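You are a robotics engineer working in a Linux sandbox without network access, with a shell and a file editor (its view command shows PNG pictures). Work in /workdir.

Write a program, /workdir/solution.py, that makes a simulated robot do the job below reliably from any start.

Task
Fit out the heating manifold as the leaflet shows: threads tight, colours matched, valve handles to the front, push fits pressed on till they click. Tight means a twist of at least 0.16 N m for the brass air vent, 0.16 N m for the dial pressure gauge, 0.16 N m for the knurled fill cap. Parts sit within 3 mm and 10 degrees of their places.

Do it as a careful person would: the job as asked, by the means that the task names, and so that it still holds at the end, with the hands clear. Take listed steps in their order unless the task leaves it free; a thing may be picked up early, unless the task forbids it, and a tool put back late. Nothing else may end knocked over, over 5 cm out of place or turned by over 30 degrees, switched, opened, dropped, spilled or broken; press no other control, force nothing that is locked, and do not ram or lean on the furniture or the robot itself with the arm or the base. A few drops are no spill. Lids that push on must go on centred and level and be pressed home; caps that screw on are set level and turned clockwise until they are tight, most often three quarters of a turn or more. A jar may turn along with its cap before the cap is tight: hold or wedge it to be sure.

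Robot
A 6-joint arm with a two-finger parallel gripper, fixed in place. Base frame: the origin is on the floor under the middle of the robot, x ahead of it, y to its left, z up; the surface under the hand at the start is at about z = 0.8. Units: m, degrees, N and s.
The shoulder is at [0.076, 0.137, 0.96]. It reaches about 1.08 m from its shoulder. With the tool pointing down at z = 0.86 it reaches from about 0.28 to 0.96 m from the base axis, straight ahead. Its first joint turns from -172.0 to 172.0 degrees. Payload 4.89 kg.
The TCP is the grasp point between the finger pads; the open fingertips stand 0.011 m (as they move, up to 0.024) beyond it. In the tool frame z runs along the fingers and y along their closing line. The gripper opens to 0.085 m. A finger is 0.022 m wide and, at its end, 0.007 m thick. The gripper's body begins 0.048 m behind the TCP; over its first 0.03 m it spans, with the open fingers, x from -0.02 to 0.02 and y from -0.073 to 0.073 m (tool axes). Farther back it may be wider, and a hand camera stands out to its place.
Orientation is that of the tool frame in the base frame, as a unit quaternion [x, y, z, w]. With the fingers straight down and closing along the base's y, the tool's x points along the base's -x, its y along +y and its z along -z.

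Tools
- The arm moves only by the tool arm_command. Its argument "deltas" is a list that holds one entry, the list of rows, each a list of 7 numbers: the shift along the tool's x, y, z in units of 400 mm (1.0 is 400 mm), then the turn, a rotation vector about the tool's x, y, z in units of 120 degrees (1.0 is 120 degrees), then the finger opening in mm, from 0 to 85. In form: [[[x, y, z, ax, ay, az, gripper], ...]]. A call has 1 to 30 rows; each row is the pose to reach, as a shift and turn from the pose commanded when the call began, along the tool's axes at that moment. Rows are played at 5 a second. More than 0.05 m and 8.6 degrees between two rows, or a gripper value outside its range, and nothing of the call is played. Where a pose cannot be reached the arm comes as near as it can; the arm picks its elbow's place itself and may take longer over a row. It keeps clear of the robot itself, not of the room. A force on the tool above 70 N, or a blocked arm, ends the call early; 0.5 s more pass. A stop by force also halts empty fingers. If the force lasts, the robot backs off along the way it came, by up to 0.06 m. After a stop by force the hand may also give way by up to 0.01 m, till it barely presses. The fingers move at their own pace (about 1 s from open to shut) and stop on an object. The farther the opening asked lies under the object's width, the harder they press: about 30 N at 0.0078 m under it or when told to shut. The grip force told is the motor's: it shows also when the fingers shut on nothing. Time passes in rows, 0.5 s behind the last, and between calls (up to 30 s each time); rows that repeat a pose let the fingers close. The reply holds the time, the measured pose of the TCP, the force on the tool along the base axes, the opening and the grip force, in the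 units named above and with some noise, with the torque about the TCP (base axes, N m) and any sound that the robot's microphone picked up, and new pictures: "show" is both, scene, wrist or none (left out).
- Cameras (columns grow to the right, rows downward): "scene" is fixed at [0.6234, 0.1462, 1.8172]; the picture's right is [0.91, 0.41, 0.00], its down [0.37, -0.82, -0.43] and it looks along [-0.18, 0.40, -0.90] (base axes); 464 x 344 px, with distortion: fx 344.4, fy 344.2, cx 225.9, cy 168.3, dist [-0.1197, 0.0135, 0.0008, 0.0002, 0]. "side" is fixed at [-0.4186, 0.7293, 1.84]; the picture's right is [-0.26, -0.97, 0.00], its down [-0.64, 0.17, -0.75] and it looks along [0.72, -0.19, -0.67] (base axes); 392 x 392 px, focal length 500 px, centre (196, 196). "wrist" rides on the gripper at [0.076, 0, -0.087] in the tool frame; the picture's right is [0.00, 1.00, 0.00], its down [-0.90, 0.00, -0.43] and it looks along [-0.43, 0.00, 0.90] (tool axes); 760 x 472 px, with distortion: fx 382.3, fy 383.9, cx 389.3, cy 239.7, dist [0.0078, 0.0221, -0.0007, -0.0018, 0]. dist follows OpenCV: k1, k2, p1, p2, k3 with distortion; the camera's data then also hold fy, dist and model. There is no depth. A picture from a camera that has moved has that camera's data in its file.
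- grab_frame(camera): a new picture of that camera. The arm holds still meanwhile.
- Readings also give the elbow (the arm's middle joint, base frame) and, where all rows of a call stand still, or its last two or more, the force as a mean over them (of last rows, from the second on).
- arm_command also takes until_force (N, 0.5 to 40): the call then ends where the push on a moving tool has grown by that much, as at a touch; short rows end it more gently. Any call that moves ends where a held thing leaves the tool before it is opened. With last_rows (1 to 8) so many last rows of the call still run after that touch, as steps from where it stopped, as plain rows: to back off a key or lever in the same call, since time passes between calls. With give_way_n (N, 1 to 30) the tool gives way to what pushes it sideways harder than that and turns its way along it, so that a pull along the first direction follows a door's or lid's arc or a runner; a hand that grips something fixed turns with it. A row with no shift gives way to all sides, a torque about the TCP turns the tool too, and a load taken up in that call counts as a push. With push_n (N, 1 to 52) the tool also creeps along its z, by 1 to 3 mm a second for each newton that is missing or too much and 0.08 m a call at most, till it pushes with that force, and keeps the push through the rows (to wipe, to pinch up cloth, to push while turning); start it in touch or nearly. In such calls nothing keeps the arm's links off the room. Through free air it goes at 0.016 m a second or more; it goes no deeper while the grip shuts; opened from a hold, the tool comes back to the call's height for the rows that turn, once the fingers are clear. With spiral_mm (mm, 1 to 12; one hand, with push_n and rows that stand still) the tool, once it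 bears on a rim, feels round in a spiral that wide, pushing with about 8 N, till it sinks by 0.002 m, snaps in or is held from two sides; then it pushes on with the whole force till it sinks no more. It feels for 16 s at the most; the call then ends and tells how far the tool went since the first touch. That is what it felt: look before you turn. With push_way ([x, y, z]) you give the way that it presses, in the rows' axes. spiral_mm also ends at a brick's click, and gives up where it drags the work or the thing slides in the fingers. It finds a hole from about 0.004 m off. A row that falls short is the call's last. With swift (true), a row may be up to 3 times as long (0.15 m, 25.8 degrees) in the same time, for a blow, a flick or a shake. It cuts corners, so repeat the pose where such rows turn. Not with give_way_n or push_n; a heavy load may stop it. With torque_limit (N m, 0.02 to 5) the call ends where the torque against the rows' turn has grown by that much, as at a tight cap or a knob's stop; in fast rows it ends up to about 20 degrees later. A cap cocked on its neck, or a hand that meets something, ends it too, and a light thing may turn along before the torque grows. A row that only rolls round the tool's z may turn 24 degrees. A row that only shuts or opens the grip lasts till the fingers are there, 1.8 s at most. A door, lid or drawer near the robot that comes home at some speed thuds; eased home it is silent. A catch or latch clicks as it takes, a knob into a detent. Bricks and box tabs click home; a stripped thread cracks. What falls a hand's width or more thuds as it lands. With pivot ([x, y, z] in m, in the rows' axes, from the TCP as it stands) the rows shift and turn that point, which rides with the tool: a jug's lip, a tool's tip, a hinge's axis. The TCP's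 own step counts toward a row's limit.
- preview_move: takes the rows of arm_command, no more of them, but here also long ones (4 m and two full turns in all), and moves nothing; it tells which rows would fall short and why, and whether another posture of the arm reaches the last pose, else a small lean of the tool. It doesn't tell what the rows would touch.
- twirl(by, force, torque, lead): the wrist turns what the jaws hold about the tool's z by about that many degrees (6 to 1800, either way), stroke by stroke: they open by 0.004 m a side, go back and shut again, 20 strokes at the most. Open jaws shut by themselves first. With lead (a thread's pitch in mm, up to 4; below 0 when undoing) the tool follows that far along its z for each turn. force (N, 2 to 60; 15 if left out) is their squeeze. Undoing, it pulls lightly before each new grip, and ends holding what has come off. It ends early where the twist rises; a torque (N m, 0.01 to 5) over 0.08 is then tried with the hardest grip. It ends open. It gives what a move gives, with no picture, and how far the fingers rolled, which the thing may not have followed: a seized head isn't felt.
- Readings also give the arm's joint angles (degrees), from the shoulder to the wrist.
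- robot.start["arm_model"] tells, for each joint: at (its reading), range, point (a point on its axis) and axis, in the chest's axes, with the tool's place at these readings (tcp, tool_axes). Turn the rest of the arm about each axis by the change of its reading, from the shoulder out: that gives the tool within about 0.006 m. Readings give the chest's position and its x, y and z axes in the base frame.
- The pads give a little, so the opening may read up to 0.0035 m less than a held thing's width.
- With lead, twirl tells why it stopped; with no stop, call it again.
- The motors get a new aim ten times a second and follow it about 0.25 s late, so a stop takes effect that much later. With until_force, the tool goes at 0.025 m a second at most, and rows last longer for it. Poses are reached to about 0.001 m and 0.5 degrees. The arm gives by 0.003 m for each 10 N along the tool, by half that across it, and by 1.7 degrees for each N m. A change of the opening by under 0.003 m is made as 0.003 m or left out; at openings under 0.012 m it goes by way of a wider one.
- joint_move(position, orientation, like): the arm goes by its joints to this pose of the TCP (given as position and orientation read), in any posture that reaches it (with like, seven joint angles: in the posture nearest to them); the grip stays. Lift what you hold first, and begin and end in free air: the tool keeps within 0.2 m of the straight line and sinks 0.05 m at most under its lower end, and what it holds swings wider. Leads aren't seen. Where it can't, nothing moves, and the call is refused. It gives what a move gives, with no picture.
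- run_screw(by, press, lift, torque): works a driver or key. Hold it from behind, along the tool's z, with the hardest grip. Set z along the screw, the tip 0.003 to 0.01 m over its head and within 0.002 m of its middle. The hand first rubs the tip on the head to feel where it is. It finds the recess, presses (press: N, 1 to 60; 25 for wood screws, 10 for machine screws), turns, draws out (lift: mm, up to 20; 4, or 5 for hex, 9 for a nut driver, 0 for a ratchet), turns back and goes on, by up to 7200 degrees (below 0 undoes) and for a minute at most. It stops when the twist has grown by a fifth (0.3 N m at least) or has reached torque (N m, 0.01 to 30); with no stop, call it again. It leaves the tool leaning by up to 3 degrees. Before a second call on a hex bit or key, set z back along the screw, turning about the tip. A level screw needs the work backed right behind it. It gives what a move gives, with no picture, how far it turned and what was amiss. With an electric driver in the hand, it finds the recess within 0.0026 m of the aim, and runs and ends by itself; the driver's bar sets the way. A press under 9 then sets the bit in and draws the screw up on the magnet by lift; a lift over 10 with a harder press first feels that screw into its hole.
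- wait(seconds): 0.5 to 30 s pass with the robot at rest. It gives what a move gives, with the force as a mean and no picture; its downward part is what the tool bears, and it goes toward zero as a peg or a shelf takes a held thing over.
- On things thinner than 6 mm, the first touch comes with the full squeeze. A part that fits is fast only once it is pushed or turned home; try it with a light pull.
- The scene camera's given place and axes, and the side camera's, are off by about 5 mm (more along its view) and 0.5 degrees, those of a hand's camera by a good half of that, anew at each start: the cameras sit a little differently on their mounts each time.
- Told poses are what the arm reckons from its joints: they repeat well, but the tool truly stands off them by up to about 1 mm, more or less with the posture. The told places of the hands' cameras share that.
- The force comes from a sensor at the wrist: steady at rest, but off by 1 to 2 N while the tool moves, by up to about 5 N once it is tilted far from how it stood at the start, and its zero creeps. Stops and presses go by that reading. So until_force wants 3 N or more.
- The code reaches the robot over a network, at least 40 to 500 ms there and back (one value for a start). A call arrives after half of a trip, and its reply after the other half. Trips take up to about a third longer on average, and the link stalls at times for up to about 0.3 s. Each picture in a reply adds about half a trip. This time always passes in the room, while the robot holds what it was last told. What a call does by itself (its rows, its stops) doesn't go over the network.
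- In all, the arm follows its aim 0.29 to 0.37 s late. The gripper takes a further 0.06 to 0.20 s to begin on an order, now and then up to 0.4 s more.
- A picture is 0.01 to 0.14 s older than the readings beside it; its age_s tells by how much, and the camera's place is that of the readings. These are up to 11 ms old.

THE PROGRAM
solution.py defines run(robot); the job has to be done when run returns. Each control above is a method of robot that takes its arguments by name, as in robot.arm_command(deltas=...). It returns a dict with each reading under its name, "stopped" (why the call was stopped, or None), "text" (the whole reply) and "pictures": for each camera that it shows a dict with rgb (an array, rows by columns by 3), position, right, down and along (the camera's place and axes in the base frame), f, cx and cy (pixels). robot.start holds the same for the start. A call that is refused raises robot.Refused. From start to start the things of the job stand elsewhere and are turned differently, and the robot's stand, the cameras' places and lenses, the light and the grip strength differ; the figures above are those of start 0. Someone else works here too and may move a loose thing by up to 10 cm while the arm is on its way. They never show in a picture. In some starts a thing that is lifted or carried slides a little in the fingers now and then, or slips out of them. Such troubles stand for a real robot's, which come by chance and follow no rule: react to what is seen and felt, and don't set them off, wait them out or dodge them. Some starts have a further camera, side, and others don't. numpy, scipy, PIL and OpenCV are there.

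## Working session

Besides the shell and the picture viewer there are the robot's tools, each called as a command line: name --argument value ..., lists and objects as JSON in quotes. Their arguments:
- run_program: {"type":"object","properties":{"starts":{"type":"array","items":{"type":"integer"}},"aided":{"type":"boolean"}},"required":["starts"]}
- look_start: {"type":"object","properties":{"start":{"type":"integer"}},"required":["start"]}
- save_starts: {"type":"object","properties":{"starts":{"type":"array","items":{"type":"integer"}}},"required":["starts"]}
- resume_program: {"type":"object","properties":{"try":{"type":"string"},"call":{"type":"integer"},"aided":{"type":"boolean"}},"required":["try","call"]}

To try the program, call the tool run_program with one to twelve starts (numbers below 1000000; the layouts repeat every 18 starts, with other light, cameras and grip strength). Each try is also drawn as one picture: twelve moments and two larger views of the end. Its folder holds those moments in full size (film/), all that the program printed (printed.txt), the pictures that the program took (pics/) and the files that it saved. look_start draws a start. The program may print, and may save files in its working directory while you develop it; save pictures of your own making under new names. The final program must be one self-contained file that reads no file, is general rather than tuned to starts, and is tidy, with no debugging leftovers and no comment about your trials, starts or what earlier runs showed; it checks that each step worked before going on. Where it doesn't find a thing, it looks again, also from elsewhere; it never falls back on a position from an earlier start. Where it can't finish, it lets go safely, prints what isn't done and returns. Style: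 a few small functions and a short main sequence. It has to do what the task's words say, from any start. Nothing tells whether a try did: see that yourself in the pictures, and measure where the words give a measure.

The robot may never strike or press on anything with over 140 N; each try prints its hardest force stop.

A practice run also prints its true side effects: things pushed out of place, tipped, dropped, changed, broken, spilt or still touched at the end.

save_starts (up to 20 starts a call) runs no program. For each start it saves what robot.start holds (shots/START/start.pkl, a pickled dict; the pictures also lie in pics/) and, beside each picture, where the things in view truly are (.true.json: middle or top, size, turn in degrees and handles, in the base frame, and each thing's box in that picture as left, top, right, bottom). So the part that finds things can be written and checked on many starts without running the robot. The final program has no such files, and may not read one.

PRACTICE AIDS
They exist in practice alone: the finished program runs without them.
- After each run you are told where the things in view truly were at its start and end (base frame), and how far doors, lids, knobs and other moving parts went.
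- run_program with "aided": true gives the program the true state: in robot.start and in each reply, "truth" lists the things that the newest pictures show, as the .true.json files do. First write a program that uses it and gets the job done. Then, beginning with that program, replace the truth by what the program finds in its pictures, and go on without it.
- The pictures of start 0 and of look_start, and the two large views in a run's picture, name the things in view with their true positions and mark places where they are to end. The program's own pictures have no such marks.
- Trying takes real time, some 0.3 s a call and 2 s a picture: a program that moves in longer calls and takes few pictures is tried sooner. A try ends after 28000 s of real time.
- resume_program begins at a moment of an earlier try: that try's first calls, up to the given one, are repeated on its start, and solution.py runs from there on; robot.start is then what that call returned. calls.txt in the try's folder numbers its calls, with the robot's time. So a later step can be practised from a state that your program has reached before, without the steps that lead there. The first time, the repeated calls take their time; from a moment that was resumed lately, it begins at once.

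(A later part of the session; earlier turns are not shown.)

run_program --starts '[117,120,115,122,111,121,113,118,112,125]' --aided false

```text
start 117: the program ran to its end; ended at 1468 s after 446 calls; force stops 0; side effects: none; picture: runs/018_start117/film.png
truly, at the start (base frame, m): brass air vent middle [0.09, 0.85, 0.816], turned 98.0 degrees; dial pressure gauge middle [0.276, 0.514, 0.831], turned -86.0 degrees; knurled fill cap middle [0.376, 0.448, 0.817], turned -40.0 degrees; red push fit valve middle [0.231, 0.743, 0.839], turned -45.0 degrees; blue push fit valve middle [0.281, 0.793, 0.839], turned -45.0 degrees; yellow push fit valve middle [0.182, 0.694, 0.839], turned -45.0 degrees; red banded pipe tail middle [0.64, 0.421, 0.854], turned -45.0 degrees; blue banded pipe tail middle [0.562, 0.343, 0.854], turned -45.0 degrees; yellow banded pipe tail middle [0.601, 0.382, 0.854], turned -45.0 degrees; white push fit cap middle [0.366, 0.313, 0.813], turned -171.0 degrees; white push fit cap middle [0.435, 0.274, 0.812], turned 137.0 degrees; white push fit cap middle [0.456, 0.194, 0.813], turned -161.0 degrees; oak moulding middle [0.643, 0.163, 0.84], turned -45.0 degrees; green block battery middle [0.651, 0.255, 0.808], turned -45.0 degrees; glue gun switch middle [0.827, 0.092, 0.949], turned to -8.0 degrees (shut -8.0, open 8.0); smoke detector test button middle [0.727, 0.26, 0.834], slid to -0.0 (shut 0.0, open 0.004)
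truly, at the end (base frame, m): brass air vent middle [0.318, 0.665, 0.903], turned -123.0 degrees; dial pressure gauge middle [0.482, 0.501, 0.891], turned -130.0 degrees; knurled fill cap middle [0.524, 0.46, 0.881], turned -92.0 degrees; red push fit valve middle [0.355, 0.619, 0.903], turned -44.0 degrees; blue push fit valve middle [0.396, 0.579, 0.903], turned -44.0 degrees; yellow push fit valve middle [0.437, 0.538, 0.903], turned -45.0 degrees; red banded pipe tail middle [0.359, 0.624, 0.958], turned -44.0 degrees; blue banded pipe tail middle [0.4, 0.583, 0.958], turned -37.0 degrees; yellow banded pipe tail middle [0.441, 0.542, 0.958], turned 57.0 degrees; white push fit cap middle [0.4, 0.583, 0.997], turned -147.0 degrees; white push fit cap middle [0.441, 0.542, 0.996], turned 60.0 degrees; white push fit cap middle [0.359, 0.624, 0.996], turned -126.0 degrees; heating manifold middle [0.421, 0.562, 0.851], turned -45.0 degrees; manifold kit board middle [0.396, 0.538, 0.819], turned -45.0 degrees; manifold leaflet middle [0.588, 0.731, 0.933], turned -45.0 degrees; drill driver chuck middle [0.161, 0.882, 1.007], turned to -0.0 degrees (shut 0.0, open 360.0)
truly, parts that move: glue gun switch turns from -8 (shut) to 8 (open) degrees: -8 at the start, -8 to -8 on the way, -8 at the end; smoke detector test button slides from 0 (shut) to 4 (open) mm: -0 at the start, -0 to -0 on the way, -0 at the end; arbor press ram slides from 0 (shut) to 40 (open) mm: -0 at the start, -0 to -0 on the way, -0 at the end; drill driver chuck turns from 0 (shut) to 360 (open) degrees: -0 at the start, -0 to -0 on the way, -0 at the end; drill driver battery release button slides from 0 (shut) to 4 (open) mm: -0 at the start, -0 to -0 on the way, -0 at the end; arbor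 press lever turns from 0 (shut) to 100 (open) degrees: -0 at the start, -0 to -0 on the way, -0 at the end; glue gun trigger slides from 0 (shut) to 12 (open) mm: -0 at the start, -0 to -0 on the way, -0 at the end; drill driver trigger slides from 0 (shut) to 8 (open) mm: -0 at the start, -0 to -0 on the way, -0 at the end
cap on the blue tail: it is not seen in its place
The manifold is fitted out.

start 120: the program ran to its end; ended at 1590 s after 520 calls; force stops 0; side effects: none; picture: runs/018_start120/film.png
truly, at the start (base frame, m): brass air vent middle [0.415, 0.726, 0.825], turned -3.0 degrees; dial pressure gauge middle [0.513, 0.462, 0.831], turned 168.0 degrees; knurled fill cap middle [0.581, 0.306, 0.817], turned -47.0 degrees; red push fit valve middle [0.443, 0.672, 0.839], turned -45.0 degrees; blue push fit valve middle [0.466, 0.738, 0.82], turned 163.0 degrees; yellow push fit valve middle [0.394, 0.623, 0.839], turned -45.0 degrees; red banded pipe tail middle [0.852, 0.35, 0.854], turned -45.0 degrees; blue banded pipe tail middle [0.774, 0.272, 0.854], turned -45.0 degrees; yellow banded pipe tail middle [0.813, 0.311, 0.854], turned -45.0 degrees; white push fit cap middle [0.5, 0.314, 0.813], turned 39.0 degrees; white push fit cap middle [0.702, 0.305, 0.822], turned -104.0 degrees; white push fit cap middle [0.794, 0.141, 0.812], turned 48.0 degrees; manifold kit board middle [0.608, 0.467, 0.819], turned -45.0 degrees; heating manifold middle [0.633, 0.491, 0.851], turned -45.0 degrees
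truly, at the end (base frame, m): brass air vent middle [0.531, 0.594, 0.903], turned -120.0 degrees; dial pressure gauge middle [0.695, 0.43, 0.891], turned -157.0 degrees; knurled fill cap middle [0.736, 0.389, 0.881], turned -67.0 degrees; red push fit valve middle [0.567, 0.549, 0.903], turned -47.0 degrees; blue push fit valve middle [0.608, 0.508, 0.903], turned -44.0 degrees; yellow push fit valve middle [0.649, 0.467, 0.903], turned -45.0 degrees; red banded pipe tail middle [0.572, 0.553, 0.958], turned -80.0 degrees; blue banded pipe tail middle [0.613, 0.512, 0.958], turned -23.0 degrees; yellow banded pipe tail middle [0.654, 0.471, 0.958], turned -40.0 degrees; white push fit cap middle [0.613, 0.512, 0.996], turned 63.0 degrees; white push fit cap middle [0.572, 0.553, 0.996], turned -109.0 degrees; white push fit cap middle [0.654, 0.471, 0.996], turned 75.0 degrees; heating manifold middle [0.633, 0.491, 0.851], turned -45.0 degrees; manifold kit board middle [0.608, 0.467, 0.819], turned -45.0 degrees; manifold leaflet middle [0.8, 0.654, 0.933], turned -46.0 degrees; arbor press ram middle [0.993, 0.385, 0.99], slid to -0.0 (shut 0.0, open 0.04)
truly, parts that move: arbor press ram slides from 0 (shut) to 40 (open) mm: -0 at the start, -0 to -0 on the way, -0 at the end; drill driver chuck turns from 0 (shut) to 360 (open) degrees: -0 at the start, -0 to -0 on the way, -0 at the end; drill driver trigger slides from 0 (shut) to 8 (open) mm: -0 at the start, -0 to -0 on the way, -0 at the end; drill driver battery release button slides from 0 (shut) to 4 (open) mm: -0 at the start, -0 to -0 on the way, -0 at the end; arbor press lever turns from 0 (shut) to 100 (open) degrees: -0 at the start, -0 to -0 on the way, -0 at the end; glue gun switch turns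 from -8 (shut) to 8 (open) degrees: -8 at the start, -8 to -8 on the way, -8 at the end; smoke detector test button slides from 0 (shut) to 4 (open) mm: -0 at the start, -0 to -0 on the way, -0 at the end; glue gun trigger slides from 0 (shut) to 12 (open) mm: -0 at the start, -0 to -0 on the way, -0 at the end
blue valve: it did not click
The manifold is fitted out.

start 115: the program did not end by itself; ended at 102 s after 75 calls; force stops 0; side effects: none; picture: runs/018_start115/film.png
truly, at the start (base frame, m): brass air vent middle [0.354, 0.519, 0.825], turned 65.0 degrees; dial pressure gauge middle [0.368, 0.438, 0.833], turned -45.0 degrees; knurled fill cap middle [0.38, 0.375, 0.817], turned 24.0 degrees; red push fit valve middle [0.337, 0.637, 0.839], turned -45.0 degrees; blue push fit valve middle [0.387, 0.687, 0.839], turned -45.0 degrees; yellow push fit valve middle [0.288, 0.588, 0.839], turned -45.0 degrees; red banded pipe tail middle [0.746, 0.315, 0.854], turned -45.0 degrees; blue banded pipe tail middle [0.668, 0.237, 0.854], turned -45.0 degrees; yellow banded pipe tail middle [0.707, 0.276, 0.854], turned -45.0 degrees; white push fit cap middle [0.513, 0.304, 0.822], turned 130.0 degrees; white push fit cap middle [0.585, 0.226, 0.822], turned 128.0 degrees; white push fit cap middle [0.606, 0.131, 0.822], turned 28.0 degrees; drill driver chuck middle [0.267, 0.776, 1.007], turned to -0.0 degrees (shut 0.0, open 360.0); heating manifold middle [0.527, 0.456, 0.851], turned -45.0 degrees; manifold kit board middle [0.502, 0.431, 0.819], turned -45.0 degrees
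truly, at the end (base frame, m): brass air vent middle [0.354, 0.519, 0.825], turned 65.0 degrees; dial pressure gauge middle [0.368, 0.438, 0.833], turned -45.0 degrees; knurled fill cap middle [0.38, 0.375, 0.817], turned 24.0 degrees; red push fit valve middle [0.337, 0.637, 0.839], turned -45.0 degrees; blue push fit valve middle [0.387, 0.687, 0.839], turned -45.0 degrees; yellow push fit valve middle [0.288, 0.588, 0.839], turned -45.0 degrees; red banded pipe tail middle [0.746, 0.315, 0.854], turned -45.0 degrees; blue banded pipe tail middle [0.668, 0.237, 0.854], turned -45.0 degrees; yellow banded pipe tail middle [0.707, 0.276, 0.854], turned -45.0 degrees; white push fit cap middle [0.513, 0.304, 0.822], turned 130.0 degrees; white push fit cap middle [0.585, 0.226, 0.822], turned 128.0 degrees; white push fit cap middle [0.606, 0.131, 0.822], turned 28.0 degrees; arbor press lever middle [0.957, 0.351, 1.108], turned to -0.0 degrees (shut 0.0, open 100.0); glue gun switch middle [0.933, -0.014, 0.949], turned to -8.0 degrees (shut -8.0, open 8.0); arbor press ram middle [0.887, 0.35, 0.99], slid to -0.0 (shut 0.0, open 0.04); glue gun trigger middle [0.916, -0.009, 0.885], slid to -0.0 (shut 0.0, open 0.012)
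truly, parts that move: drill driver chuck turns from 0 (shut) to 360 (open) degrees: -0 at the start, -0 to -0 on the way, -0 at the end; arbor press ram slides from 0 (shut) to 40 (open) mm: -0 at the start, -0 to -0 on the way, -0 at the end; drill driver trigger slides from 0 (shut) to 8 (open) mm: -0 at the start, -0 to -0 on the way, -0 at the end; drill driver direction switch slides from 0 (shut) to 8 (open) mm: 0 at the start, 0 to 0 on the way, 0 at the end; arbor press lever turns from 0 (shut) to 100 (open) degrees: -0 at the start, -0 to -0 on the way, -0 at the end; glue gun switch turns from -8 (shut) to 8 (open) degrees: -8 at the start, -8 to -8 on the way, -8 at the end; smoke detector test button slides from 0 (shut) to 4 (open) mm: -0 at the start, -0 to -0 on the way, -0 at the end; glue gun trigger slides from 0 (shut) to 12 (open) mm: -0 at the start, -0 to -0 on the way, -0 at the end

start 122: the program ran to its end; ended at 1314 s after 443 calls; force stops 0; side effects: none; picture: runs/018_start122/film.png
truly, at the start (base frame, m): brass air vent middle [0.307, 0.63, 0.825], turned -88.0 degrees; dial pressure gauge middle [0.312, 0.528, 0.817], turned 32.0 degrees; knurled fill cap middle [0.398, 0.465, 0.813], turned -14.0 degrees; red push fit valve middle [0.373, 0.743, 0.839], turned -45.0 degrees; blue push fit valve middle [0.422, 0.793, 0.839], turned -45.0 degrees; yellow push fit valve middle [0.323, 0.694, 0.839], turned -45.0 degrees; red banded pipe tail middle [0.781, 0.421, 0.854], turned -45.0 degrees; blue banded pipe tail middle [0.704, 0.343, 0.854], turned -45.0 degrees; yellow banded pipe tail middle [0.742, 0.382, 0.854], turned -45.0 degrees; white push fit cap middle [0.524, 0.383, 0.822], turned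 -89.0 degrees; white push fit cap middle [0.626, 0.365, 0.822], turned 40.0 degrees; white push fit cap middle [0.571, 0.279, 0.812], turned -59.0 degrees; oak moulding middle [0.785, 0.163, 0.84], turned -45.0 degrees; glue gun switch middle [0.968, 0.092, 0.949], turned to -8.0 degrees (shut -8.0, open 8.0); glue gun trigger middle [0.951, 0.097, 0.885], slid to -0.0 (shut 0.0, open 0.012); green block battery middle [0.792, 0.255, 0.808], turned -45.0 degrees
truly, at the end (base frame, m): brass air vent middle [0.46, 0.665, 0.903], turned -137.0 degrees; dial pressure gauge middle [0.624, 0.501, 0.891], turned 32.0 degrees; knurled fill cap middle [0.665, 0.46, 0.881], turned -67.0 degrees; red push fit valve middle [0.497, 0.62, 0.903], turned -45.0 degrees; blue push fit valve middle [0.538, 0.579, 0.903], turned -46.0 degrees; yellow push fit valve middle [0.579, 0.538, 0.903], turned -45.0 degrees; red banded pipe tail middle [0.501, 0.624, 0.958], turned -82.0 degrees; blue banded pipe tail middle [0.542, 0.583, 0.958], turned -40.0 degrees; yellow banded pipe tail middle [0.583, 0.542, 0.958], turned -27.0 degrees; white push fit cap middle [0.501, 0.624, 0.996], turned -76.0 degrees; white push fit cap middle [0.542, 0.584, 0.997], turned 36.0 degrees; white push fit cap middle [0.583, 0.543, 0.996], turned -97.0 degrees; heating manifold middle [0.562, 0.562, 0.851], turned -45.0 degrees; manifold kit board middle [0.537, 0.538, 0.819], turned -45.0 degrees; manifold leaflet middle [0.738, 0.697, 0.933], turned -45.0 degrees; drill driver chuck middle [0.302, 0.882, 1.007], turned to -0.0 degrees (shut 0.0, open 360.0)
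truly, parts that move: glue gun switch turns from -8 (shut) to 8 (open) degrees: -8 at the start, -8 to -8 on the way, -8 at the end; glue gun trigger slides from 0 (shut) to 12 (open) mm: -0 at the start, -0 to -0 on the way, -0 at the end; drill driver chuck turns from 0 (shut) to 360 (open) degrees: -0 at the start, -0 to -0 on the way, -0 at the end; arbor press ram slides from 0 (shut) to 40 (open) mm: -0 at the start, -0 to -0 on the way, -0 at the end; arbor press lever turns from 0 (shut) to 100 (open) degrees: -0 at the start, -0 to -0 on the way, -0 at the end; smoke detector test button slides from 0 (shut) to 4 (open) mm: -0 at the start, -0 to -0 on the way, -0 at the end; drill driver trigger slides from 0 (shut) to 8 (open) mm: -0 at the start, -0 to -0 on the way, -0 at the end; drill driver direction switch slides from 0 (shut) to 8 (open) mm: 0 at the start, 0 to 0 on the way, 0 at the end
The manifold is fitted out.

start 111: the program ran to its end; ended at 1931 s after 598 calls; force stops 0; side effects: none; picture: runs/018_start111/film.png
truly, at the start (base frame, m): brass air vent middle [0.244, 0.371, 0.816], turned -133.0 degrees; dial pressure gauge middle [0.212, 0.549, 0.822], turned -42.0 degrees; knurled fill cap middle [0.509, 0.396, 0.817], turned -29.0 degrees; red push fit valve middle [0.321, 0.693, 0.822], turned 22.0 degrees; blue push fit valve middle [0.386, 0.757, 0.839], turned -45.0 degrees; yellow push fit valve middle [0.288, 0.658, 0.839], turned -45.0 degrees; red banded pipe tail middle [0.746, 0.386, 0.854], turned -45.0 degrees; blue banded pipe tail middle [0.668, 0.308, 0.854], turned -45.0 degrees; yellow banded pipe tail middle [0.707, 0.347, 0.854], turned -45.0 degrees; white push fit cap middle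 [0.412, 0.333, 0.813], turned -6.0 degrees; white push fit cap middle [0.574, 0.303, 0.822], turned -45.0 degrees; white push fit cap middle [0.587, 0.245, 0.822], turned -9.0 degrees; oak moulding middle [0.749, 0.128, 0.84], turned -45.0 degrees
truly, at the end (base frame, m): brass air vent middle [0.424, 0.63, 0.903], turned 139.0 degrees; dial pressure gauge middle [0.588, 0.466, 0.891], turned -165.0 degrees; knurled fill cap middle [0.629, 0.425, 0.881], turned -66.0 degrees; red push fit valve middle [0.461, 0.585, 0.903], turned -45.0 degrees; blue push fit valve middle [0.502, 0.543, 0.903], turned -41.0 degrees; yellow push fit valve middle [0.543, 0.503, 0.903], turned -45.0 degrees; red banded pipe tail middle [0.465, 0.589, 0.958], turned -57.0 degrees; blue banded pipe tail middle [0.506, 0.548, 0.958], turned -34.0 degrees; yellow banded pipe tail middle [0.547, 0.507, 0.958], turned -42.0 degrees; white push fit cap middle [0.465, 0.589, 0.996], turned 10.0 degrees; white push fit cap middle [0.506, 0.548, 0.996], turned -92.0 degrees; white push fit cap middle [0.547, 0.507, 0.996], turned 34.0 degrees; heating manifold middle [0.527, 0.527, 0.851], turned -45.0 degrees; manifold kit board middle [0.502, 0.502, 0.819], turned -45.0 degrees; manifold leaflet middle [0.716, 0.668, 0.933], turned -45.0 degrees; drill driver chuck middle [0.266, 0.847, 1.007], turned to -0.0 degrees (shut 0.0, open 360.0)
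truly, parts that move: arbor press ram slides from 0 (shut) to 40 (open) mm: -0 at the start, -0 to -0 on the way, -0 at the end; drill driver chuck turns from 0 (shut) to 360 (open) degrees: -0 at the start, -0 to -0 on the way, -0 at the end; arbor press lever turns from 0 (shut) to 100 (open) degrees: -0 at the start, -0 to -0 on the way, -0 at the end; glue gun switch turns from -8 (shut) to 8 (open) degrees: -8 at the start, -8 to -8 on the way, -8 at the end; smoke detector test button slides from 0 (shut) to 4 (open) mm: -0 at the start, -0 to -0 on the way, -0 at the end; glue gun trigger slides from 0 (shut) to 12 (open) mm: -0 at the start, -0 to -0 on the way, -0 at the end; drill driver trigger slides from 0 (shut) to 8 (open) mm: -0 at the start, -0 to -0 on the way, -0 at the end; drill driver direction switch slides from 0 (shut) to 8 (open) mm: 0 at the start, 0 to 0 on the way, 0 at the end
red valve: it did not click
red valve: it sat askew
blue tail: it slipped out of the fingers
The manifold is fitted out.

start 121: the program ran to its end; ended at 1789 s after 569 calls; force stops 0; side effects: none; picture: runs/018_start121/film.png
truly, at the start (base frame, m): brass air vent middle [0.367, 0.627, 0.825], turned -42.0 degrees; dial pressure gauge middle [0.277, 0.687, 0.831], turned -90.0 degrees; knurled fill cap middle [0.477, 0.334, 0.808], turned 149.0 degrees; red push fit valve middle [0.373, 0.743, 0.839], turned -45.0 degrees; blue push fit valve middle [0.422, 0.793, 0.839], turned -45.0 degrees; yellow push fit valve middle [0.356, 0.693, 0.822], turned 143.0 degrees; red banded pipe tail middle [0.781, 0.421, 0.854], turned -45.0 degrees; blue banded pipe tail middle [0.704, 0.343, 0.854], turned -45.0 degrees; yellow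 banded pipe tail middle [0.742, 0.382, 0.854], turned -45.0 degrees; white push fit cap middle [0.384, 0.453, 0.813], turned -125.0 degrees; white push fit cap middle [0.554, 0.254, 0.813], turned -96.0 degrees; white push fit cap middle [0.651, 0.31, 0.822], turned 132.0 degrees; manifold kit board middle [0.537, 0.537, 0.819], turned -45.0 degrees; heating manifold middle [0.562, 0.562, 0.851], turned -45.0 degrees; oak moulding middle [0.785, 0.163, 0.84], turned -45.0 degrees; green block battery middle [0.792, 0.255, 0.808], turned -45.0 degrees
truly, at the end (base frame, m): brass air vent middle [0.46, 0.665, 0.903], turned -129.0 degrees; dial pressure gauge middle [0.624, 0.501, 0.891], turned -72.0 degrees; knurled fill cap middle [0.665, 0.46, 0.881], turned 107.0 degrees; red push fit valve middle [0.496, 0.62, 0.903], turned -47.0 degrees; blue push fit valve middle [0.538, 0.579, 0.903], turned -45.0 degrees; yellow push fit valve middle [0.579, 0.538, 0.903], turned -46.0 degrees; red banded pipe tail middle [0.501, 0.624, 0.958], turned -88.0 degrees; blue banded pipe tail middle [0.542, 0.583, 0.958], turned -28.0 degrees; yellow banded pipe tail middle [0.583, 0.542, 0.958], turned -26.0 degrees; white push fit cap middle [0.583, 0.542, 0.997], turned -132.0 degrees; white push fit cap middle [0.501, 0.624, 0.997], turned -64.0 degrees; white push fit cap middle [0.542, 0.583, 0.997], turned 141.0 degrees; heating manifold middle [0.562, 0.562, 0.851], turned -45.0 degrees; manifold kit board middle [0.538, 0.538, 0.819], turned -45.0 degrees; manifold leaflet middle [0.746, 0.701, 0.933], turned -45.0 degrees; arbor press ram middle [0.923, 0.456, 0.99], slid to -0.0 (shut 0.0, open 0.04)
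truly, parts that move: drill driver chuck turns from 0 (shut) to 360 (open) degrees: -0 at the start, -0 to -0 on the way, -0 at the end; arbor press ram slides from 0 (shut) to 40 (open) mm: -0 at the start, -0 to -0 on the way, -0 at the end; drill driver trigger slides from 0 (shut) to 8 (open) mm: -0 at the start, -0 to -0 on the way, -0 at the end; arbor press lever turns from 0 (shut) to 100 (open) degrees: -0 at the start, -0 to -0 on the way, -0 at the end; glue gun switch turns from -8 (shut) to 8 (open) degrees: -8 at the start, -8 to -8 on the way, -8 at the end; smoke detector test button slides from 0 (shut) to 4 (open) mm: -0 at the start, -0 to -0 on the way, -0 at the end; glue gun trigger slides from 0 (shut) to 12 (open) mm: -0 at the start, -0 to -0 on the way, -0 at the end; drill driver direction switch slides from 0 (shut) to 8 (open) mm: 0 at the start, 0 to 0 on the way, 0 at the end
yellow valve: it did not click
yellow valve: it sat askew
cap on the yellow tail: it is not where it was seen
The manifold is fitted out.

start 113: the program ran to its end; ended at 1238 s after 432 calls; force stops 0; side effects: none; picture: runs/018_start113/film.png
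truly, at the start (base frame, m): brass air vent middle [0.509, 0.578, 0.844], turned -145.0 degrees; dial pressure gauge middle [0.358, 0.746, 0.831], turned 168.0 degrees; knurled fill cap middle [0.572, 0.476, 0.817], turned -157.0 degrees; red push fit valve middle [0.479, 0.779, 0.839], turned -45.0 degrees; blue push fit valve middle [0.528, 0.828, 0.839], turned -45.0 degrees; yellow push fit valve middle [0.429, 0.729, 0.839], turned -45.0 degrees; red banded pipe tail middle [0.887, 0.456, 0.854], turned -45.0 degrees; blue banded pipe tail middle [0.81, 0.378, 0.854], turned -45.0 degrees; yellow banded pipe tail middle [0.849, 0.417, 0.854], turned -45.0 degrees; white push fit cap middle [0.569, 0.404, 0.812], turned 135.0 degrees; white push fit cap middle [0.759, 0.39, 0.822], turned 0.0 degrees; white push fit cap middle [0.688, 0.293, 0.812], turned -48.0 degrees
truly, at the end (base frame, m): brass air vent middle [0.566, 0.7, 0.903], turned -54.0 degrees; dial pressure gauge middle [0.73, 0.536, 0.891], turned 102.0 degrees; knurled fill cap middle [0.771, 0.495, 0.881], turned 155.0 degrees; red push fit valve middle [0.603, 0.655, 0.903], turned -46.0 degrees; blue push fit valve middle [0.644, 0.614, 0.903], turned -45.0 degrees; yellow push fit valve middle [0.684, 0.573, 0.903], turned -46.0 degrees; red banded pipe tail middle [0.607, 0.659, 0.958], turned -29.0 degrees; blue banded pipe tail middle [0.648, 0.619, 0.958], turned 16.0 degrees; yellow banded pipe tail middle [0.689, 0.577, 0.958], turned -24.0 degrees; white push fit cap middle [0.607, 0.66, 0.996], turned -126.0 degrees; white push fit cap middle [0.689, 0.577, 0.996], turned 81.0 degrees; white push fit cap middle [0.648, 0.619, 0.996], turned 52.0 degrees; heating manifold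 middle [0.668, 0.598, 0.851], turned -45.0 degrees; manifold kit board middle [0.644, 0.573, 0.819], turned -45.0 degrees; manifold leaflet middle [0.821, 0.761, 0.933], turned -45.0 degrees; drill driver chuck middle [0.408, 0.917, 1.007], turned to -0.0 degrees (shut 0.0, open 360.0)
truly, parts that move: arbor press ram slides from 0 (shut) to 40 (open) mm: -0 at the start, -0 to -0 on the way, -0 at the end; drill driver chuck turns from 0 (shut) to 360 (open) degrees: -0 at the start, -0 to -0 on the way, -0 at the end; drill driver battery release button slides from 0 (shut) to 4 (open) mm: -0 at the start, -0 to -0 on the way, -0 at the end; smoke detector test button slides from 0 (shut) to 4 (open) mm: -0 at the start, -0 to -0 on the way, -0 at the end; glue gun switch turns from -8 (shut) to 8 (open) degrees: -8 at the start, -8 to -8 on the way, -8 at the end; glue gun trigger slides from 0 (shut) to 12 (open) mm: -0 at the start, -0 to -0 on the way, -0 at the end; drill driver trigger slides from 0 (shut) to 8 (open) mm: -0 at the start, -0 to -0 on the way, -0 at the end; drill driver direction switch slides from 0 (shut) to 8 (open) mm: 0 at the start, 0 to 0 on the way, 0 at the end
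The manifold is fitted out.

start 118: the program ran to its end; ended at 1531 s after 542 calls; force stops 0; side effects: none; picture: runs/018_start118/film.png
truly, at the start (base frame, m): brass air vent middle [0.166, 0.59, 0.816], turned -149.0 degrees; dial pressure gauge middle [0.274, 0.928, 0.822], turned -131.0 degrees; knurled fill cap middle [0.351, 0.44, 0.808], turned 37.0 degrees; red push fit valve middle [0.302, 0.814, 0.839], turned -45.0 degrees; blue push fit valve middle [0.351, 0.863, 0.839], turned -45.0 degrees; yellow push fit valve middle [0.252, 0.764, 0.839], turned -45.0 degrees; red banded pipe tail middle [0.711, 0.491, 0.854], turned -45.0 degrees; blue banded pipe tail middle [0.633, 0.414, 0.854], turned -45.0 degrees; yellow banded pipe tail middle [0.672, 0.453, 0.854], turned -45.0 degrees; white push fit cap middle [0.423, 0.417, 0.813], turned -51.0 degrees; white push fit cap middle [0.553, 0.431, 0.822], turned -148.0 degrees; white push fit cap middle [0.582, 0.325, 0.822], turned -83.0 degrees; manifold kit board middle [0.467, 0.608, 0.819], turned -45.0 degrees; heating manifold middle [0.491, 0.633, 0.851], turned -45.0 degrees
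truly, at the end (base frame, m): brass air vent middle [0.389, 0.736, 0.903], turned -122.0 degrees; dial pressure gauge middle [0.553, 0.572, 0.891], turned 88.0 degrees; knurled fill cap middle [0.594, 0.531, 0.881], turned -20.0 degrees; red push fit valve middle [0.425, 0.69, 0.903], turned -45.0 degrees; blue push fit valve middle [0.467, 0.65, 0.903], turned -46.0 degrees; yellow push fit valve middle [0.508, 0.608, 0.903], turned -45.0 degrees; red banded pipe tail middle [0.43, 0.695, 0.958], turned -81.0 degrees; blue banded pipe tail middle [0.471, 0.654, 0.958], turned -27.0 degrees; yellow banded pipe tail middle [0.512, 0.613, 0.958], turned -32.0 degrees; white push fit cap middle [0.43, 0.695, 0.996], turned -46.0 degrees; white push fit cap middle [0.512, 0.613, 0.996], turned -148.0 degrees; white push fit cap middle [0.471, 0.654, 0.996], turned -97.0 degrees; heating manifold middle [0.491, 0.633, 0.851], turned -45.0 degrees; manifold kit board middle [0.467, 0.608, 0.819], turned -45.0 degrees; manifold leaflet middle [0.669, 0.774, 0.933], turned -46.0 degrees; arbor press ram middle [0.852, 0.527, 0.99], slid to -0.0 (shut 0.0, open 0.04)
truly, parts that move: drill driver chuck turns from 0 (shut) to 360 (open) degrees: -0 at the start, -0 to -0 on the way, -0 at the end; arbor press ram slides from 0 (shut) to 40 (open) mm: -0 at the start, -0 to -0 on the way, -0 at the end; drill driver battery release button slides from 0 (shut) to 4 (open) mm: -0 at the start, -0 to -0 on the way, -0 at the end; arbor press lever turns from 0 (shut) to 100 (open) degrees: -0 at the start, -0 to -0 on the way, -0 at the end; glue gun switch turns from -8 (shut) to 8 (open) degrees: -8 at the start, -8 to -8 on the way, -8 at the end; smoke detector test button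 slides from 0 (shut) to 4 (open) mm: -0 at the start, -0 to -0 on the way, -0 at the end; glue gun trigger slides from 0 (shut) to 12 (open) mm: -0 at the start, -0 to -0 on the way, -0 at the end; drill driver trigger slides from 0 (shut) to 8 (open) mm: -0 at the start, -0 to -0 on the way, -0 at the end
cap on the red tail: the fingers did not get hold of it
cap on the red tail: it is not where it was seen
The manifold is fitted out.

start 112: the program ran to its end; ended at 1493 s after 547 calls; force stops 0; side effects: none; picture: runs/018_start112/film.png
truly, at the start (base frame, m): brass air vent middle [0.427, 0.735, 0.825], turned 173.0 degrees; dial pressure gauge middle [0.405, 0.419, 0.831], turned 104.0 degrees; knurled fill cap middle [0.56, 0.301, 0.817], turned 171.0 degrees; red push fit valve middle [0.408, 0.637, 0.839], turned -45.0 degrees; blue push fit valve middle [0.457, 0.687, 0.839], turned -45.0 degrees; yellow push fit valve middle [0.359, 0.588, 0.839], turned -45.0 degrees; red banded pipe tail middle [0.817, 0.315, 0.854], turned -45.0 degrees; blue banded pipe tail middle [0.739, 0.237, 0.854], turned -45.0 degrees; yellow banded pipe tail middle [0.778, 0.276, 0.854], turned -45.0 degrees; white push fit cap middle [0.49, 0.268, 0.813], turned 168.0 degrees; white push fit cap middle [0.684, 0.24, 0.822], turned 150.0 degrees; white push fit cap middle [0.717, 0.074, 0.812], turned -164.0 degrees; heating manifold middle [0.598, 0.456, 0.851], turned -45.0 degrees; manifold kit board middle [0.573, 0.431, 0.819], turned -45.0 degrees
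truly, at the end (base frame, m): brass air vent middle [0.495, 0.559, 0.903], turned -115.0 degrees; dial pressure gauge middle [0.659, 0.395, 0.891], turned 89.0 degrees; knurled fill cap middle [0.7, 0.354, 0.881], turned 135.0 degrees; red push fit valve middle [0.532, 0.514, 0.903], turned -43.0 degrees; blue push fit valve middle [0.573, 0.473, 0.903], turned -45.0 degrees; yellow push fit valve middle [0.614, 0.432, 0.903], turned -46.0 degrees; red banded pipe tail middle [0.536, 0.518, 0.958], turned -61.0 degrees; blue banded pipe tail middle [0.577, 0.477, 0.958], turned -33.0 degrees; yellow banded pipe tail middle [0.618, 0.436, 0.958], turned -51.0 degrees; white push fit cap middle [0.618, 0.436, 0.996], turned -164.0 degrees; white push fit cap middle [0.536, 0.518, 0.996], turned -164.0 degrees; white push fit cap middle [0.577, 0.477, 0.996], turned -106.0 degrees; heating manifold middle [0.598, 0.456, 0.851], turned -45.0 degrees; manifold kit board middle [0.573, 0.431, 0.819], turned -45.0 degrees; manifold leaflet middle [0.747, 0.622, 0.933], turned -45.0 degrees; drill driver chuck middle [0.337, 0.776, 1.007], turned to -0.0 degrees (shut 0.0, open 360.0)
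truly, parts that move: arbor press ram slides from 0 (shut) to 40 (open) mm: -0 at the start, -0 to -0 on the way, -0 at the end; drill driver chuck turns from 0 (shut) to 360 (open) degrees: -0 at the start, -0 to -0 on the way, -0 at the end; drill driver battery release button slides from 0 (shut) to 4 (open) mm: -0 at the start, -0 to -0 on the way, -0 at the end; arbor press lever turns from 0 (shut) to 100 (open) degrees: -0 at the start, -0 to -0 on the way, -0 at the end; glue gun switch turns from -8 (shut) to 8 (open) degrees: -8 at the start, -8 to -8 on the way, -8 at the end; smoke detector test button slides from 0 (shut) to 4 (open) mm: -0 at the start, -0 to -0 on the way, -0 at the end; glue gun trigger slides from 0 (shut) to 12 (open) mm: -0 at the start, -0 to -0 on the way, -0 at the end; drill driver trigger slides from 0 (shut) to 8 (open) mm: -0 at the start, -0 to -0 on the way, -0 at the end
blue valve: it sat askew
red tail: it slipped out of the fingers
The manifold is fitted out.

start 125: the program did not end by itself; ended at 115 s after 75 calls; force stops 0; side effects: none; picture: runs/018_start125/film.png
truly, at the start (base frame, m): brass air vent middle [0.352, 0.862, 0.825], turned 38.0 degrees; dial pressure gauge middle [0.33, 0.6, 0.822], turned 137.0 degrees; knurled fill cap middle [0.494, 0.522, 0.817], turned -48.0 degrees; red push fit valve middle [0.373, 0.814, 0.839], turned -45.0 degrees; blue push fit valve middle [0.422, 0.863, 0.839], turned -45.0 degrees; yellow push fit valve middle [0.323, 0.764, 0.839], turned -45.0 degrees; red banded pipe tail middle [0.781, 0.491, 0.854], turned -45.0 degrees; blue banded pipe tail middle [0.704, 0.414, 0.854], turned -45.0 degrees; yellow banded pipe tail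 middle [0.742, 0.453, 0.854], turned -45.0 degrees; white push fit cap middle [0.417, 0.418, 0.813], turned -6.0 degrees; white push fit cap middle [0.612, 0.432, 0.822], turned -81.0 degrees; white push fit cap middle [0.588, 0.321, 0.812], turned 127.0 degrees
truly, at the end (base frame, m): brass air vent middle [0.352, 0.862, 0.825], turned 38.0 degrees; dial pressure gauge middle [0.33, 0.6, 0.822], turned 137.0 degrees; knurled fill cap middle [0.494, 0.522, 0.817], turned -48.0 degrees; red push fit valve middle [0.373, 0.814, 0.839], turned -45.0 degrees; blue push fit valve middle [0.422, 0.863, 0.839], turned -45.0 degrees; yellow push fit valve middle [0.323, 0.764, 0.839], turned -45.0 degrees; red banded pipe tail middle [0.781, 0.491, 0.854], turned -45.0 degrees; blue banded pipe tail middle [0.704, 0.414, 0.854], turned -45.0 degrees; yellow banded pipe tail middle [0.742, 0.453, 0.854], turned -45.0 degrees; white push fit cap middle [0.417, 0.418, 0.813], turned -6.0 degrees; white push fit cap middle [0.612, 0.432, 0.822], turned -81.0 degrees; white push fit cap middle [0.588, 0.321, 0.812], turned 127.0 degrees; arbor press lever middle [0.992, 0.528, 1.108], turned to -0.0 degrees (shut 0.0, open 100.0); glue gun switch middle [0.968, 0.163, 0.949], turned to -8.0 degrees (shut -8.0, open 8.0); arbor press ram middle [0.923, 0.527, 0.99], slid to -0.0 (shut 0.0, open 0.04); smoke detector test button middle [0.868, 0.331, 0.834], slid to -0.0 (shut 0.0, open 0.004)
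truly, parts that move: arbor press ram slides from 0 (shut) to 40 (open) mm: -0 at the start, -0 to -0 on the way, -0 at the end; drill driver chuck turns from 0 (shut) to 360 (open) degrees: -0 at the start, -0 to -0 on the way, -0 at the end; drill driver battery release button slides from 0 (shut) to 4 (open) mm: -0 at the start, -0 to -0 on the way, -0 at the end; arbor press lever turns from 0 (shut) to 100 (open) degrees: -0 at the start, -0 to -0 on the way, -0 at the end; glue gun switch turns from -8 (shut) to 8 (open) degrees: -8 at the start, -8 to -8 on the way, -8 at the end; smoke detector test button slides from 0 (shut) to 4 (open) mm: -0 at the start, -0 to -0 on the way, -0 at the end; glue gun trigger slides from 0 (shut) to 12 (open) mm: -0 at the start, -0 to -0 on the way, -0 at the end; drill driver trigger slides from 0 (shut) to 8 (open) mm: -0 at the start, -0 to -0 on the way, -0 at the end
```

```bash
cd /workdir; for s in 115 125; do echo == $s; ls runs/018_start$s; cat runs/018_start$s/printed.txt; tail -5 runs/018_start$s/log.txt | cut -c1-200; tail -3 runs/018_start$s/calls.txt | cut -c1-200; done; free -m; cat /sys/fs/cgroup/memory.max /sys/fs/cgroup/memory.peak /sys/fs/cgroup/memory.events 2>/dev/null; dmesg 2>/dev/null | tail -5; df -h /workdir | tail -1
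```

```text
== 115
calls.txt
film
film.png
log.txt
meta.pkl
pics
printed.txt
solution.py
 101.8       search yellow valve [(1.0, [-262, -67]), (0.52, [268, 28]), (0.46, [-68, -188])]
 101.8       search red tail [(1.47, [255, 54]), (0.84, [255, -54]), (0.53, [-261, -25])]
 101.8       search blue tail [(1.46, [255, -54]), (0.53, [-260, 44]), (0.33, [-537, -112])]
 101.8       search yellow tail [(1.29, [255, 0]), (0.5, [-261, -95]), (0.25, [-295, 178])]
 101.8       search cap on the red tail [(1.99, [98, -117]), (1.97, [204, -121]), (1.93, [286, -174]), (0.9, [-216, 144]), (0.77, [394, 47])]
73 99.6 s arm_command
74 100.9 s arm_command
75 101.8 s arm_command
== 125
calls.txt
film
film.png
log.txt
meta.pkl
pics
printed.txt
solution.py
 115.0       search yellow valve [(1.07, [-261, -69]), (0.53, [251, -15]), (0.4, [23, -120])]
 115.0       search red tail [(1.48, [255, 55]), (0.78, [255, -53]), (0.59, [-263, -21])]
 115.0       search blue tail [(1.33, [255, -53]), (0.57, [-261, 43]), (0.28, [-622, -87])]
 115.0       search yellow tail [(1.36, [255, 2]), (0.56, [-261, -94]), (0.19, [34, -138])]
 115.0       search cap on the red tail [(1.92, [49, -253]), (1.78, [177, -106]), (1.43, [239, -203]), (0.91, [-158, 132]), (0.86, [236, 138])]
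73 112.4 s arm_command
74 113.9 s arm_command
75 115.0 s arm_command
               total        used        free      shared  buff/cache   available
Mem:            3984         353        3504          13         363        3631
Swap:              0           0           0
/dev/vda        252G  6.6G   75G   9% /
```

```bash
cd /workdir; grep -n "not seen in its place" -B22 -A14 runs/018_start117/log.txt | grep -v "settle 2 10\|settle 2 5\|settle 2 1 " | cut -c1-190; python3 dev/stat.py runs/018*/log.txt | tail -30
```

```text
323-1273.8       lean 0 tip at [0.  0.  5.1] to_port True tool axis at goal [-0.0, -0.0, -1.0]
324-1273.8 #376 pick cap on the blue tail cpu 147
325-1282.0       settle 1 1 1.69
326-1282.0       settle 3 1 1.62
327-1286.6     #380 {'until_force': 4} tcp [ 136.4 -214.9   15.6] roll 7 force=[-0.1, -0.4, 0.0] gripper=0.0337
328-1290.7       width 24.8 grip 29
329-1290.7 #382 set_in cap on the blue tail cpu 147
330-1294.4 #383 check_hold cap on the blue tail cpu 147
331-1295.7       change [ 0.2 -0.2 -0.4 -0.3 -0.1  0. ] width 24.8
332-1295.7       before mid [-29.2  -0.2 231.2] axis [-0.0, 0.0, 1.0]
333-1295.7       after  mid [-29.3   0.  230.8] axis [-0.0, -0.0, 1.0]
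334-1302.1     #386 {'until_force': 5} foot [-29.1   0.2 170.1] roll 3 stopped=row 16: F force=[0.3, -0.8, 0.8] gripper=0.0248
335-1302.1 #386 let_go cap on the blue tail cpu 148
336-1304.0     #387 {} tcp [-29.   -0.4 199.6] roll 3 heard=snap force=[0.0, -1.0, -0.2] gripper=0.0337
337-1305.7 #388 press_home cap on the blue tail cpu 148
338-1313.1     #391 {'until_force': 28} tcp [-29.4   0.  219.8] roll 3 stopped=row 15: F force=[-0.7, -0.6, 2.6] gripper=0.0
339-1314.6 #392 verify blue valve cpu 148
340-1327.4       settle 2 2 1.12
341-1327.4       VERIFY blue valve 1.12 [ 0.2  0.1  0.6  0.3 -0.8  0.7] mid [-28.9  -0.2  88.1] axis [-0.01, 0.01, 1.0]
342-1327.4 #397 verify cap on the blue tail cpu 148
343-1336.6       settle 2 2 1.44
344-1336.6       VERIFY cap on the blue tail 1.44 [ 0.4 -0.1  3.5  1.   0.2  0. ] mid [-29.1  -0.4 184. ] axis [-0.02, -0.0, 1.0]
345:1336.6 PRINT cap on the blue tail: it is not seen in its place
346-1336.6 #401 free_hand cap on the blue tail cpu 148
347-1339.1 #402 verify blue valve cpu 148
348-1348.2       settle 2 2 1.11
349-1348.2       VERIFY blue valve 1.11 [-0.1  0.2  1.   0.6  0.6  0.6] mid [-28.8   0.1  88.5] axis [-0.01, -0.01, 1.0]
350-1348.2 #406 verify cap on the blue tail cpu 149
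351-1357.8       settle 2 2 1.41
352-1357.8       VERIFY cap on the blue tail 1.41 [-0.   0.1  2.9  0.8 -0.6  0. ] mid [-28.9   0.  183.4] axis [-0.01, 0.01, 1.0]
353-1357.8 #410 inspect cap on the yellow tail cpu 149
355-1368.4       settle 2 99 1.36
356-1368.4       settle 2 2 1.37
359-1388.0       settle 5 10 1.17
red tail     121      113.2F pu104.1 pu96.7 | P 210.7F*
blue tail    121      112.9F pu105.7 pu96.6 | P 210.9F*
yellow tail  121      99.4F | P 210.7F*
red tail     122      97.1F | P 211.4F*
blue tail    122      98.1F | P 211.3F*
yellow tail  122      113.5F pu97.3 | P 211.3F*
c-red        111      169.1F | P 216.2F*
c-blu        111      186.0F pu169.7 | P 216.0F*
c-yel        111      169.8F | P 215.9F*
c-red        112      170.1F | P 216.3F*
c-blu        112      184.9F pu177.8 pu171.2 pu167.6 | P 216.5F*
c-yel        112      170.8F pu170.6 | P 216.5F*
c-red        113      185.8F pu177.3 pu168.5 | P 218.0F*
c-blu        113      185.8F pu178.8 pu170.4 | P 217.7F*
c-yel        113      169.4F | P 217.6F*
c-red        117      169.8F | P 218.6F*
c-blu        117      170.1F | 199.6* P 219.8F
c-yel        117      169.0F* | P 218.5F
c-red        118      169.4F | P 216.6F*
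c-blu        118      187.9F pu173.1 pu169.8* | P 217.0F
c-yel        118      169.9F | P 216.6F*
c-red        120      169.3F | P 216.6F*
c-blu        120      168.1F | P 216.7F*
c-yel        120      167.9F* | P 216.5F
c-red        121      170.2F | 200.1* P 218.4F
c-blu        121      169.7F | 199.2* P 218.2F
c-yel        121      169.7F | 199.5* P 218.4F
c-red        122      169.5F | P 217.0F*
c-blu        122      185.1F pu168.3 | 198.1* P 218.2F
c-yel        122      167.7F | P 217.2F*
```

```bash
cd /workdir; grep -n "not where" -B16 -A12 runs/018_start121/log.txt | cut -c1-170; echo; grep -n "slipped" -B6 -A40 runs/018_start111/log.txt | grep -v "settle\|search\|cap on" | cut -c1-170; echo; grep -n "slipped" -B6 -A40 runs/018_start112/log.txt | grep -v "settle\|search\|cap on" | cut -c1-170
```

```text
400-1523.4 #457 verify blue valve cpu 172
401-1536.4       settle 2 2 1.04
402-1536.4       VERIFY blue valve 1.04 [-0.   0.3  0.8  0.1 -0.3 -0.7] mid [-28.7   0.   88.3] axis [-0.0, 0.01, 1.0]
403-1536.4 #462 verify cap on the blue tail cpu 172
404-1546.8       settle 2 2 1.50
405-1546.8       VERIFY cap on the blue tail 1.50 [-0.7 -0.4  2.2 -0.  -0.2 -0. ] mid [-29.4   0.7 182.7] axis [0.0, 0.0, 1.0]
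406-1546.8 #466 inspect cap on the yellow tail cpu 173
407-1557.8       settle 2 10 1.88
408-1557.8       settle 2 2 1.83
409-1557.8       settle 2 5 1.79
410-1557.8       settle 2 1 1.78
411-1575.5       settle 5 10 0.64
412-1575.5       settle 5 99 0.55
413-1575.5       settle 5 2 0.54
414-1575.5       settle 5 5 0.64
415-1575.5       settle 5 1 0.64
416:1575.5 PRINT cap on the yellow tail: it is not where it was seen
417-1575.5 #476 free_hand cap on the yellow tail cpu 180
418-1586.5 #477 survey  cpu 180
419-1697.5       search cap on the red tail [(1.77, [-136, -224]), (0.97, [230, 146]), (0.88, [457, -5])]
420-1697.5       cap on the yellow tail mid [-136.1 -224.3   -2.5] axis [-0.02, 0.02, 1.0]
421-1697.5 #538 inspect cap on the yellow tail cpu 192
422-1723.4       settle 2 10 1.85
423-1723.4       settle 2 2 1.71
424-1723.4       settle 2 5 1.82
425-1723.4       settle 2 1 1.81
426-1723.4       mid [-135.5 -224.4   -1.1] axis [0.0, -0.0, 1.0]
427-1723.4 #543 plan cap on the yellow tail cpu 192
428-1723.4       lean 0 tip at [0.  0.  5.1] to_port True tool axis at goal [0.0, 0.0, -1.0]

320-1347.4       lean 0 tip at [ 0.   0.  55.8] to_port True tool axis at goal [0.0, -0.0, -1.0]
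321-1347.4 #377 pick blue tail cpu 144
324-1365.6     #381 {'until_force': 4} tcp [255.4 -53.5  74. ] roll -20 force=[0.0, -0.7, 0.7] gripper=0.024
325-1370.8     #383 {} foot [255.4 -54.5  66.9] roll -20 stopped=row 10: the held thing left the tool force=[0.2, -0.5, 0.1] gripper=0.0044
326:1370.8 PRINT blue tail: it slipped out of the fingers
327-1370.8 #383 free_hand blue tail cpu 144
328-1373.0 #384 let_go blue tail cpu 144
329-1377.0 #386 survey  cpu 144
333-1498.3       blue tail mid [255.9 -53.1  38.1] axis [-0.01, 0.01, 1.0]
334-1498.3       yellow tail mid [256.5   1.3  39.8] axis [-0.02, 0.0, 1.0]
338-1498.3 #447 inspect blue tail cpu 159
343-1526.4       mid [255.5 -54.   38.9] axis [0.0, -0.0, 1.0]
344-1526.4 #452 plan blue tail cpu 160
345-1526.4       lean 0 tip at [ 0.   0.  55.8] to_port True tool axis at goal [0.0, -0.0, -1.0]
346-1526.4 #452 pick blue tail cpu 164
349-1544.0     #456 {'until_force': 4} tcp [256.1 -54.3  74. ] roll -8 force=[-0.1, -0.7, 0.9] gripper=0.0236
350-1549.7       width 14.8 grip 28
351-1549.7 #458 set_in blue tail cpu 164
352-1553.1 #459 check_hold blue tail cpu 164
353-1554.7       change [ 0.6 -0.4 -1.1  0.1  0.1  0. ] width 14.8
354-1554.7       before mid [-29.4  -0.2 191.9] axis [-0.0, -0.0, 1.0]
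355-1554.7       after  mid [-29.5   0.7 190.9] axis [-0.0, -0.0, 1.0]
356-1559.5     #462 {'until_force': 5} foot [-28.9   0.3 114.6] roll -5 stopped=row 7: F force=[-0.2, 0.3, -0.5] gripper=0.0148
357-1562.0     #463 {'push_n': 8} foot [-29.2   0.   98.3] roll -5 force=[-0.3, -0.4, 4.1] gripper=0.0148
358-1562.0 #463 let_go blue tail cpu 164
359-1566.2 #465 press_home blue tail cpu 165
360-1574.5     #468 {'until_force': 28} tcp [-28.5   0.6 210. ] roll -5 stopped=row 17: F heard=snap force=[0.3, -0.6, 3.5] gripper=0.0
361-1576.4 #469 verify blue valve cpu 165
363-1590.1       VERIFY blue valve 1.28 [-0.4  0.3 -0.1  0.1  0.3  3.4] mid [-28.7   0.4  87.4] axis [-0.0, -0.01, 1.0]
364-1590.1 #474 verify blue tail cpu 165
366-1602.0       VERIFY blue tail 1.53 [-0.6  0.1  0.3 -0.1  0.  -0. ] mid [-28.9   0.6 142.8] axis [0.0, -0.0, 1.0]

232- 902.4       lean 0 tip at [ 0.   0.  51.8] to_port True tool axis at goal [0.0, -0.0, -1.0]
233- 902.4 #285 pick red tail cpu 120
236- 917.1     #289 {'until_force': 4} tcp [256.1  54.5  70. ] roll -36 force=[0.2, 0.7, 1.0] gripper=0.0239
237- 922.1     #291 {} foot [256.2  53.8  42.9] roll -36 stopped=row 7: the held thing left the tool force=[0.5, 0.0, 0.6] gripper=0.0044
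238: 922.1 PRINT red tail: it slipped out of the fingers
239- 922.1 #291 free_hand red tail cpu 120
240- 924.0 #292 let_go red tail cpu 120
241- 927.1 #294 survey  cpu 120
246-1019.6       red tail mid [256.   53.8  37.2] axis [-0.0, 0.04, 1.0]
247-1019.6       blue tail mid [255.7 -55.2  39.3] axis [0.02, -0.0, 1.0]
248-1019.6       yellow tail mid [256.8  -1.4  42.3] axis [-0.0, -0.01, 1.0]
252-1019.6 #355 inspect red tail cpu 135
257-1047.8       mid [256.3  53.7  38.4] axis [0.0, -0.0, 1.0]
258-1047.8 #360 plan red tail cpu 135
259-1047.8       lean 0 tip at [ 0.  0. 54.] to_port True tool axis at goal [0.0, -0.0, -1.0]
260-1047.8 #360 pick red tail cpu 140
263-1062.6     #364 {'until_force': 4} tcp [255.9  53.7  71.8] roll -37 force=[0.2, 0.0, 1.0] gripper=0.0239
264-1067.3       width 14.3 grip 28
265-1067.3 #366 set_in red tail cpu 140
266-1070.0 #367 check_hold red tail cpu 140
267-1071.1       change [ 0.8 -0.3  1.  -0.5 -0.8 -0. ] width 14.3
268-1071.1       before mid [-86.8  -1.1 191.7] axis [-0.0, 0.0, 1.0]
269-1071.1       after  mid [-86.9  -1.  192.6] axis [-0.0, -0.01, 1.0]
270-1076.6     #370 {'until_force': 5} foot [-86.5   0.6  99.4] roll -9 stopped=row 15: F force=[0.7, 0.3, 1.5] gripper=0.0143
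271-1076.6 #370 let_go red tail cpu 140
272-1080.1 #372 press_home red tail cpu 140
273-1087.2     #375 {'until_force': 28} tcp [-86.9   1.  210.4] roll -9 stopped=row 16: F heard=snap force=[0.3, 0.0, 3.8] gripper=0.0
274-1088.6 #376 verify red valve cpu 140
276-1098.3       VERIFY red valve 1.10 [-0.6  0.6  1.1  0.3  1.3  2. ] mid [-86.4   0.6  88.6] axis [-0.01, -0.02, 1.0]
277-1098.3 #381 verify red tail cpu 141
```

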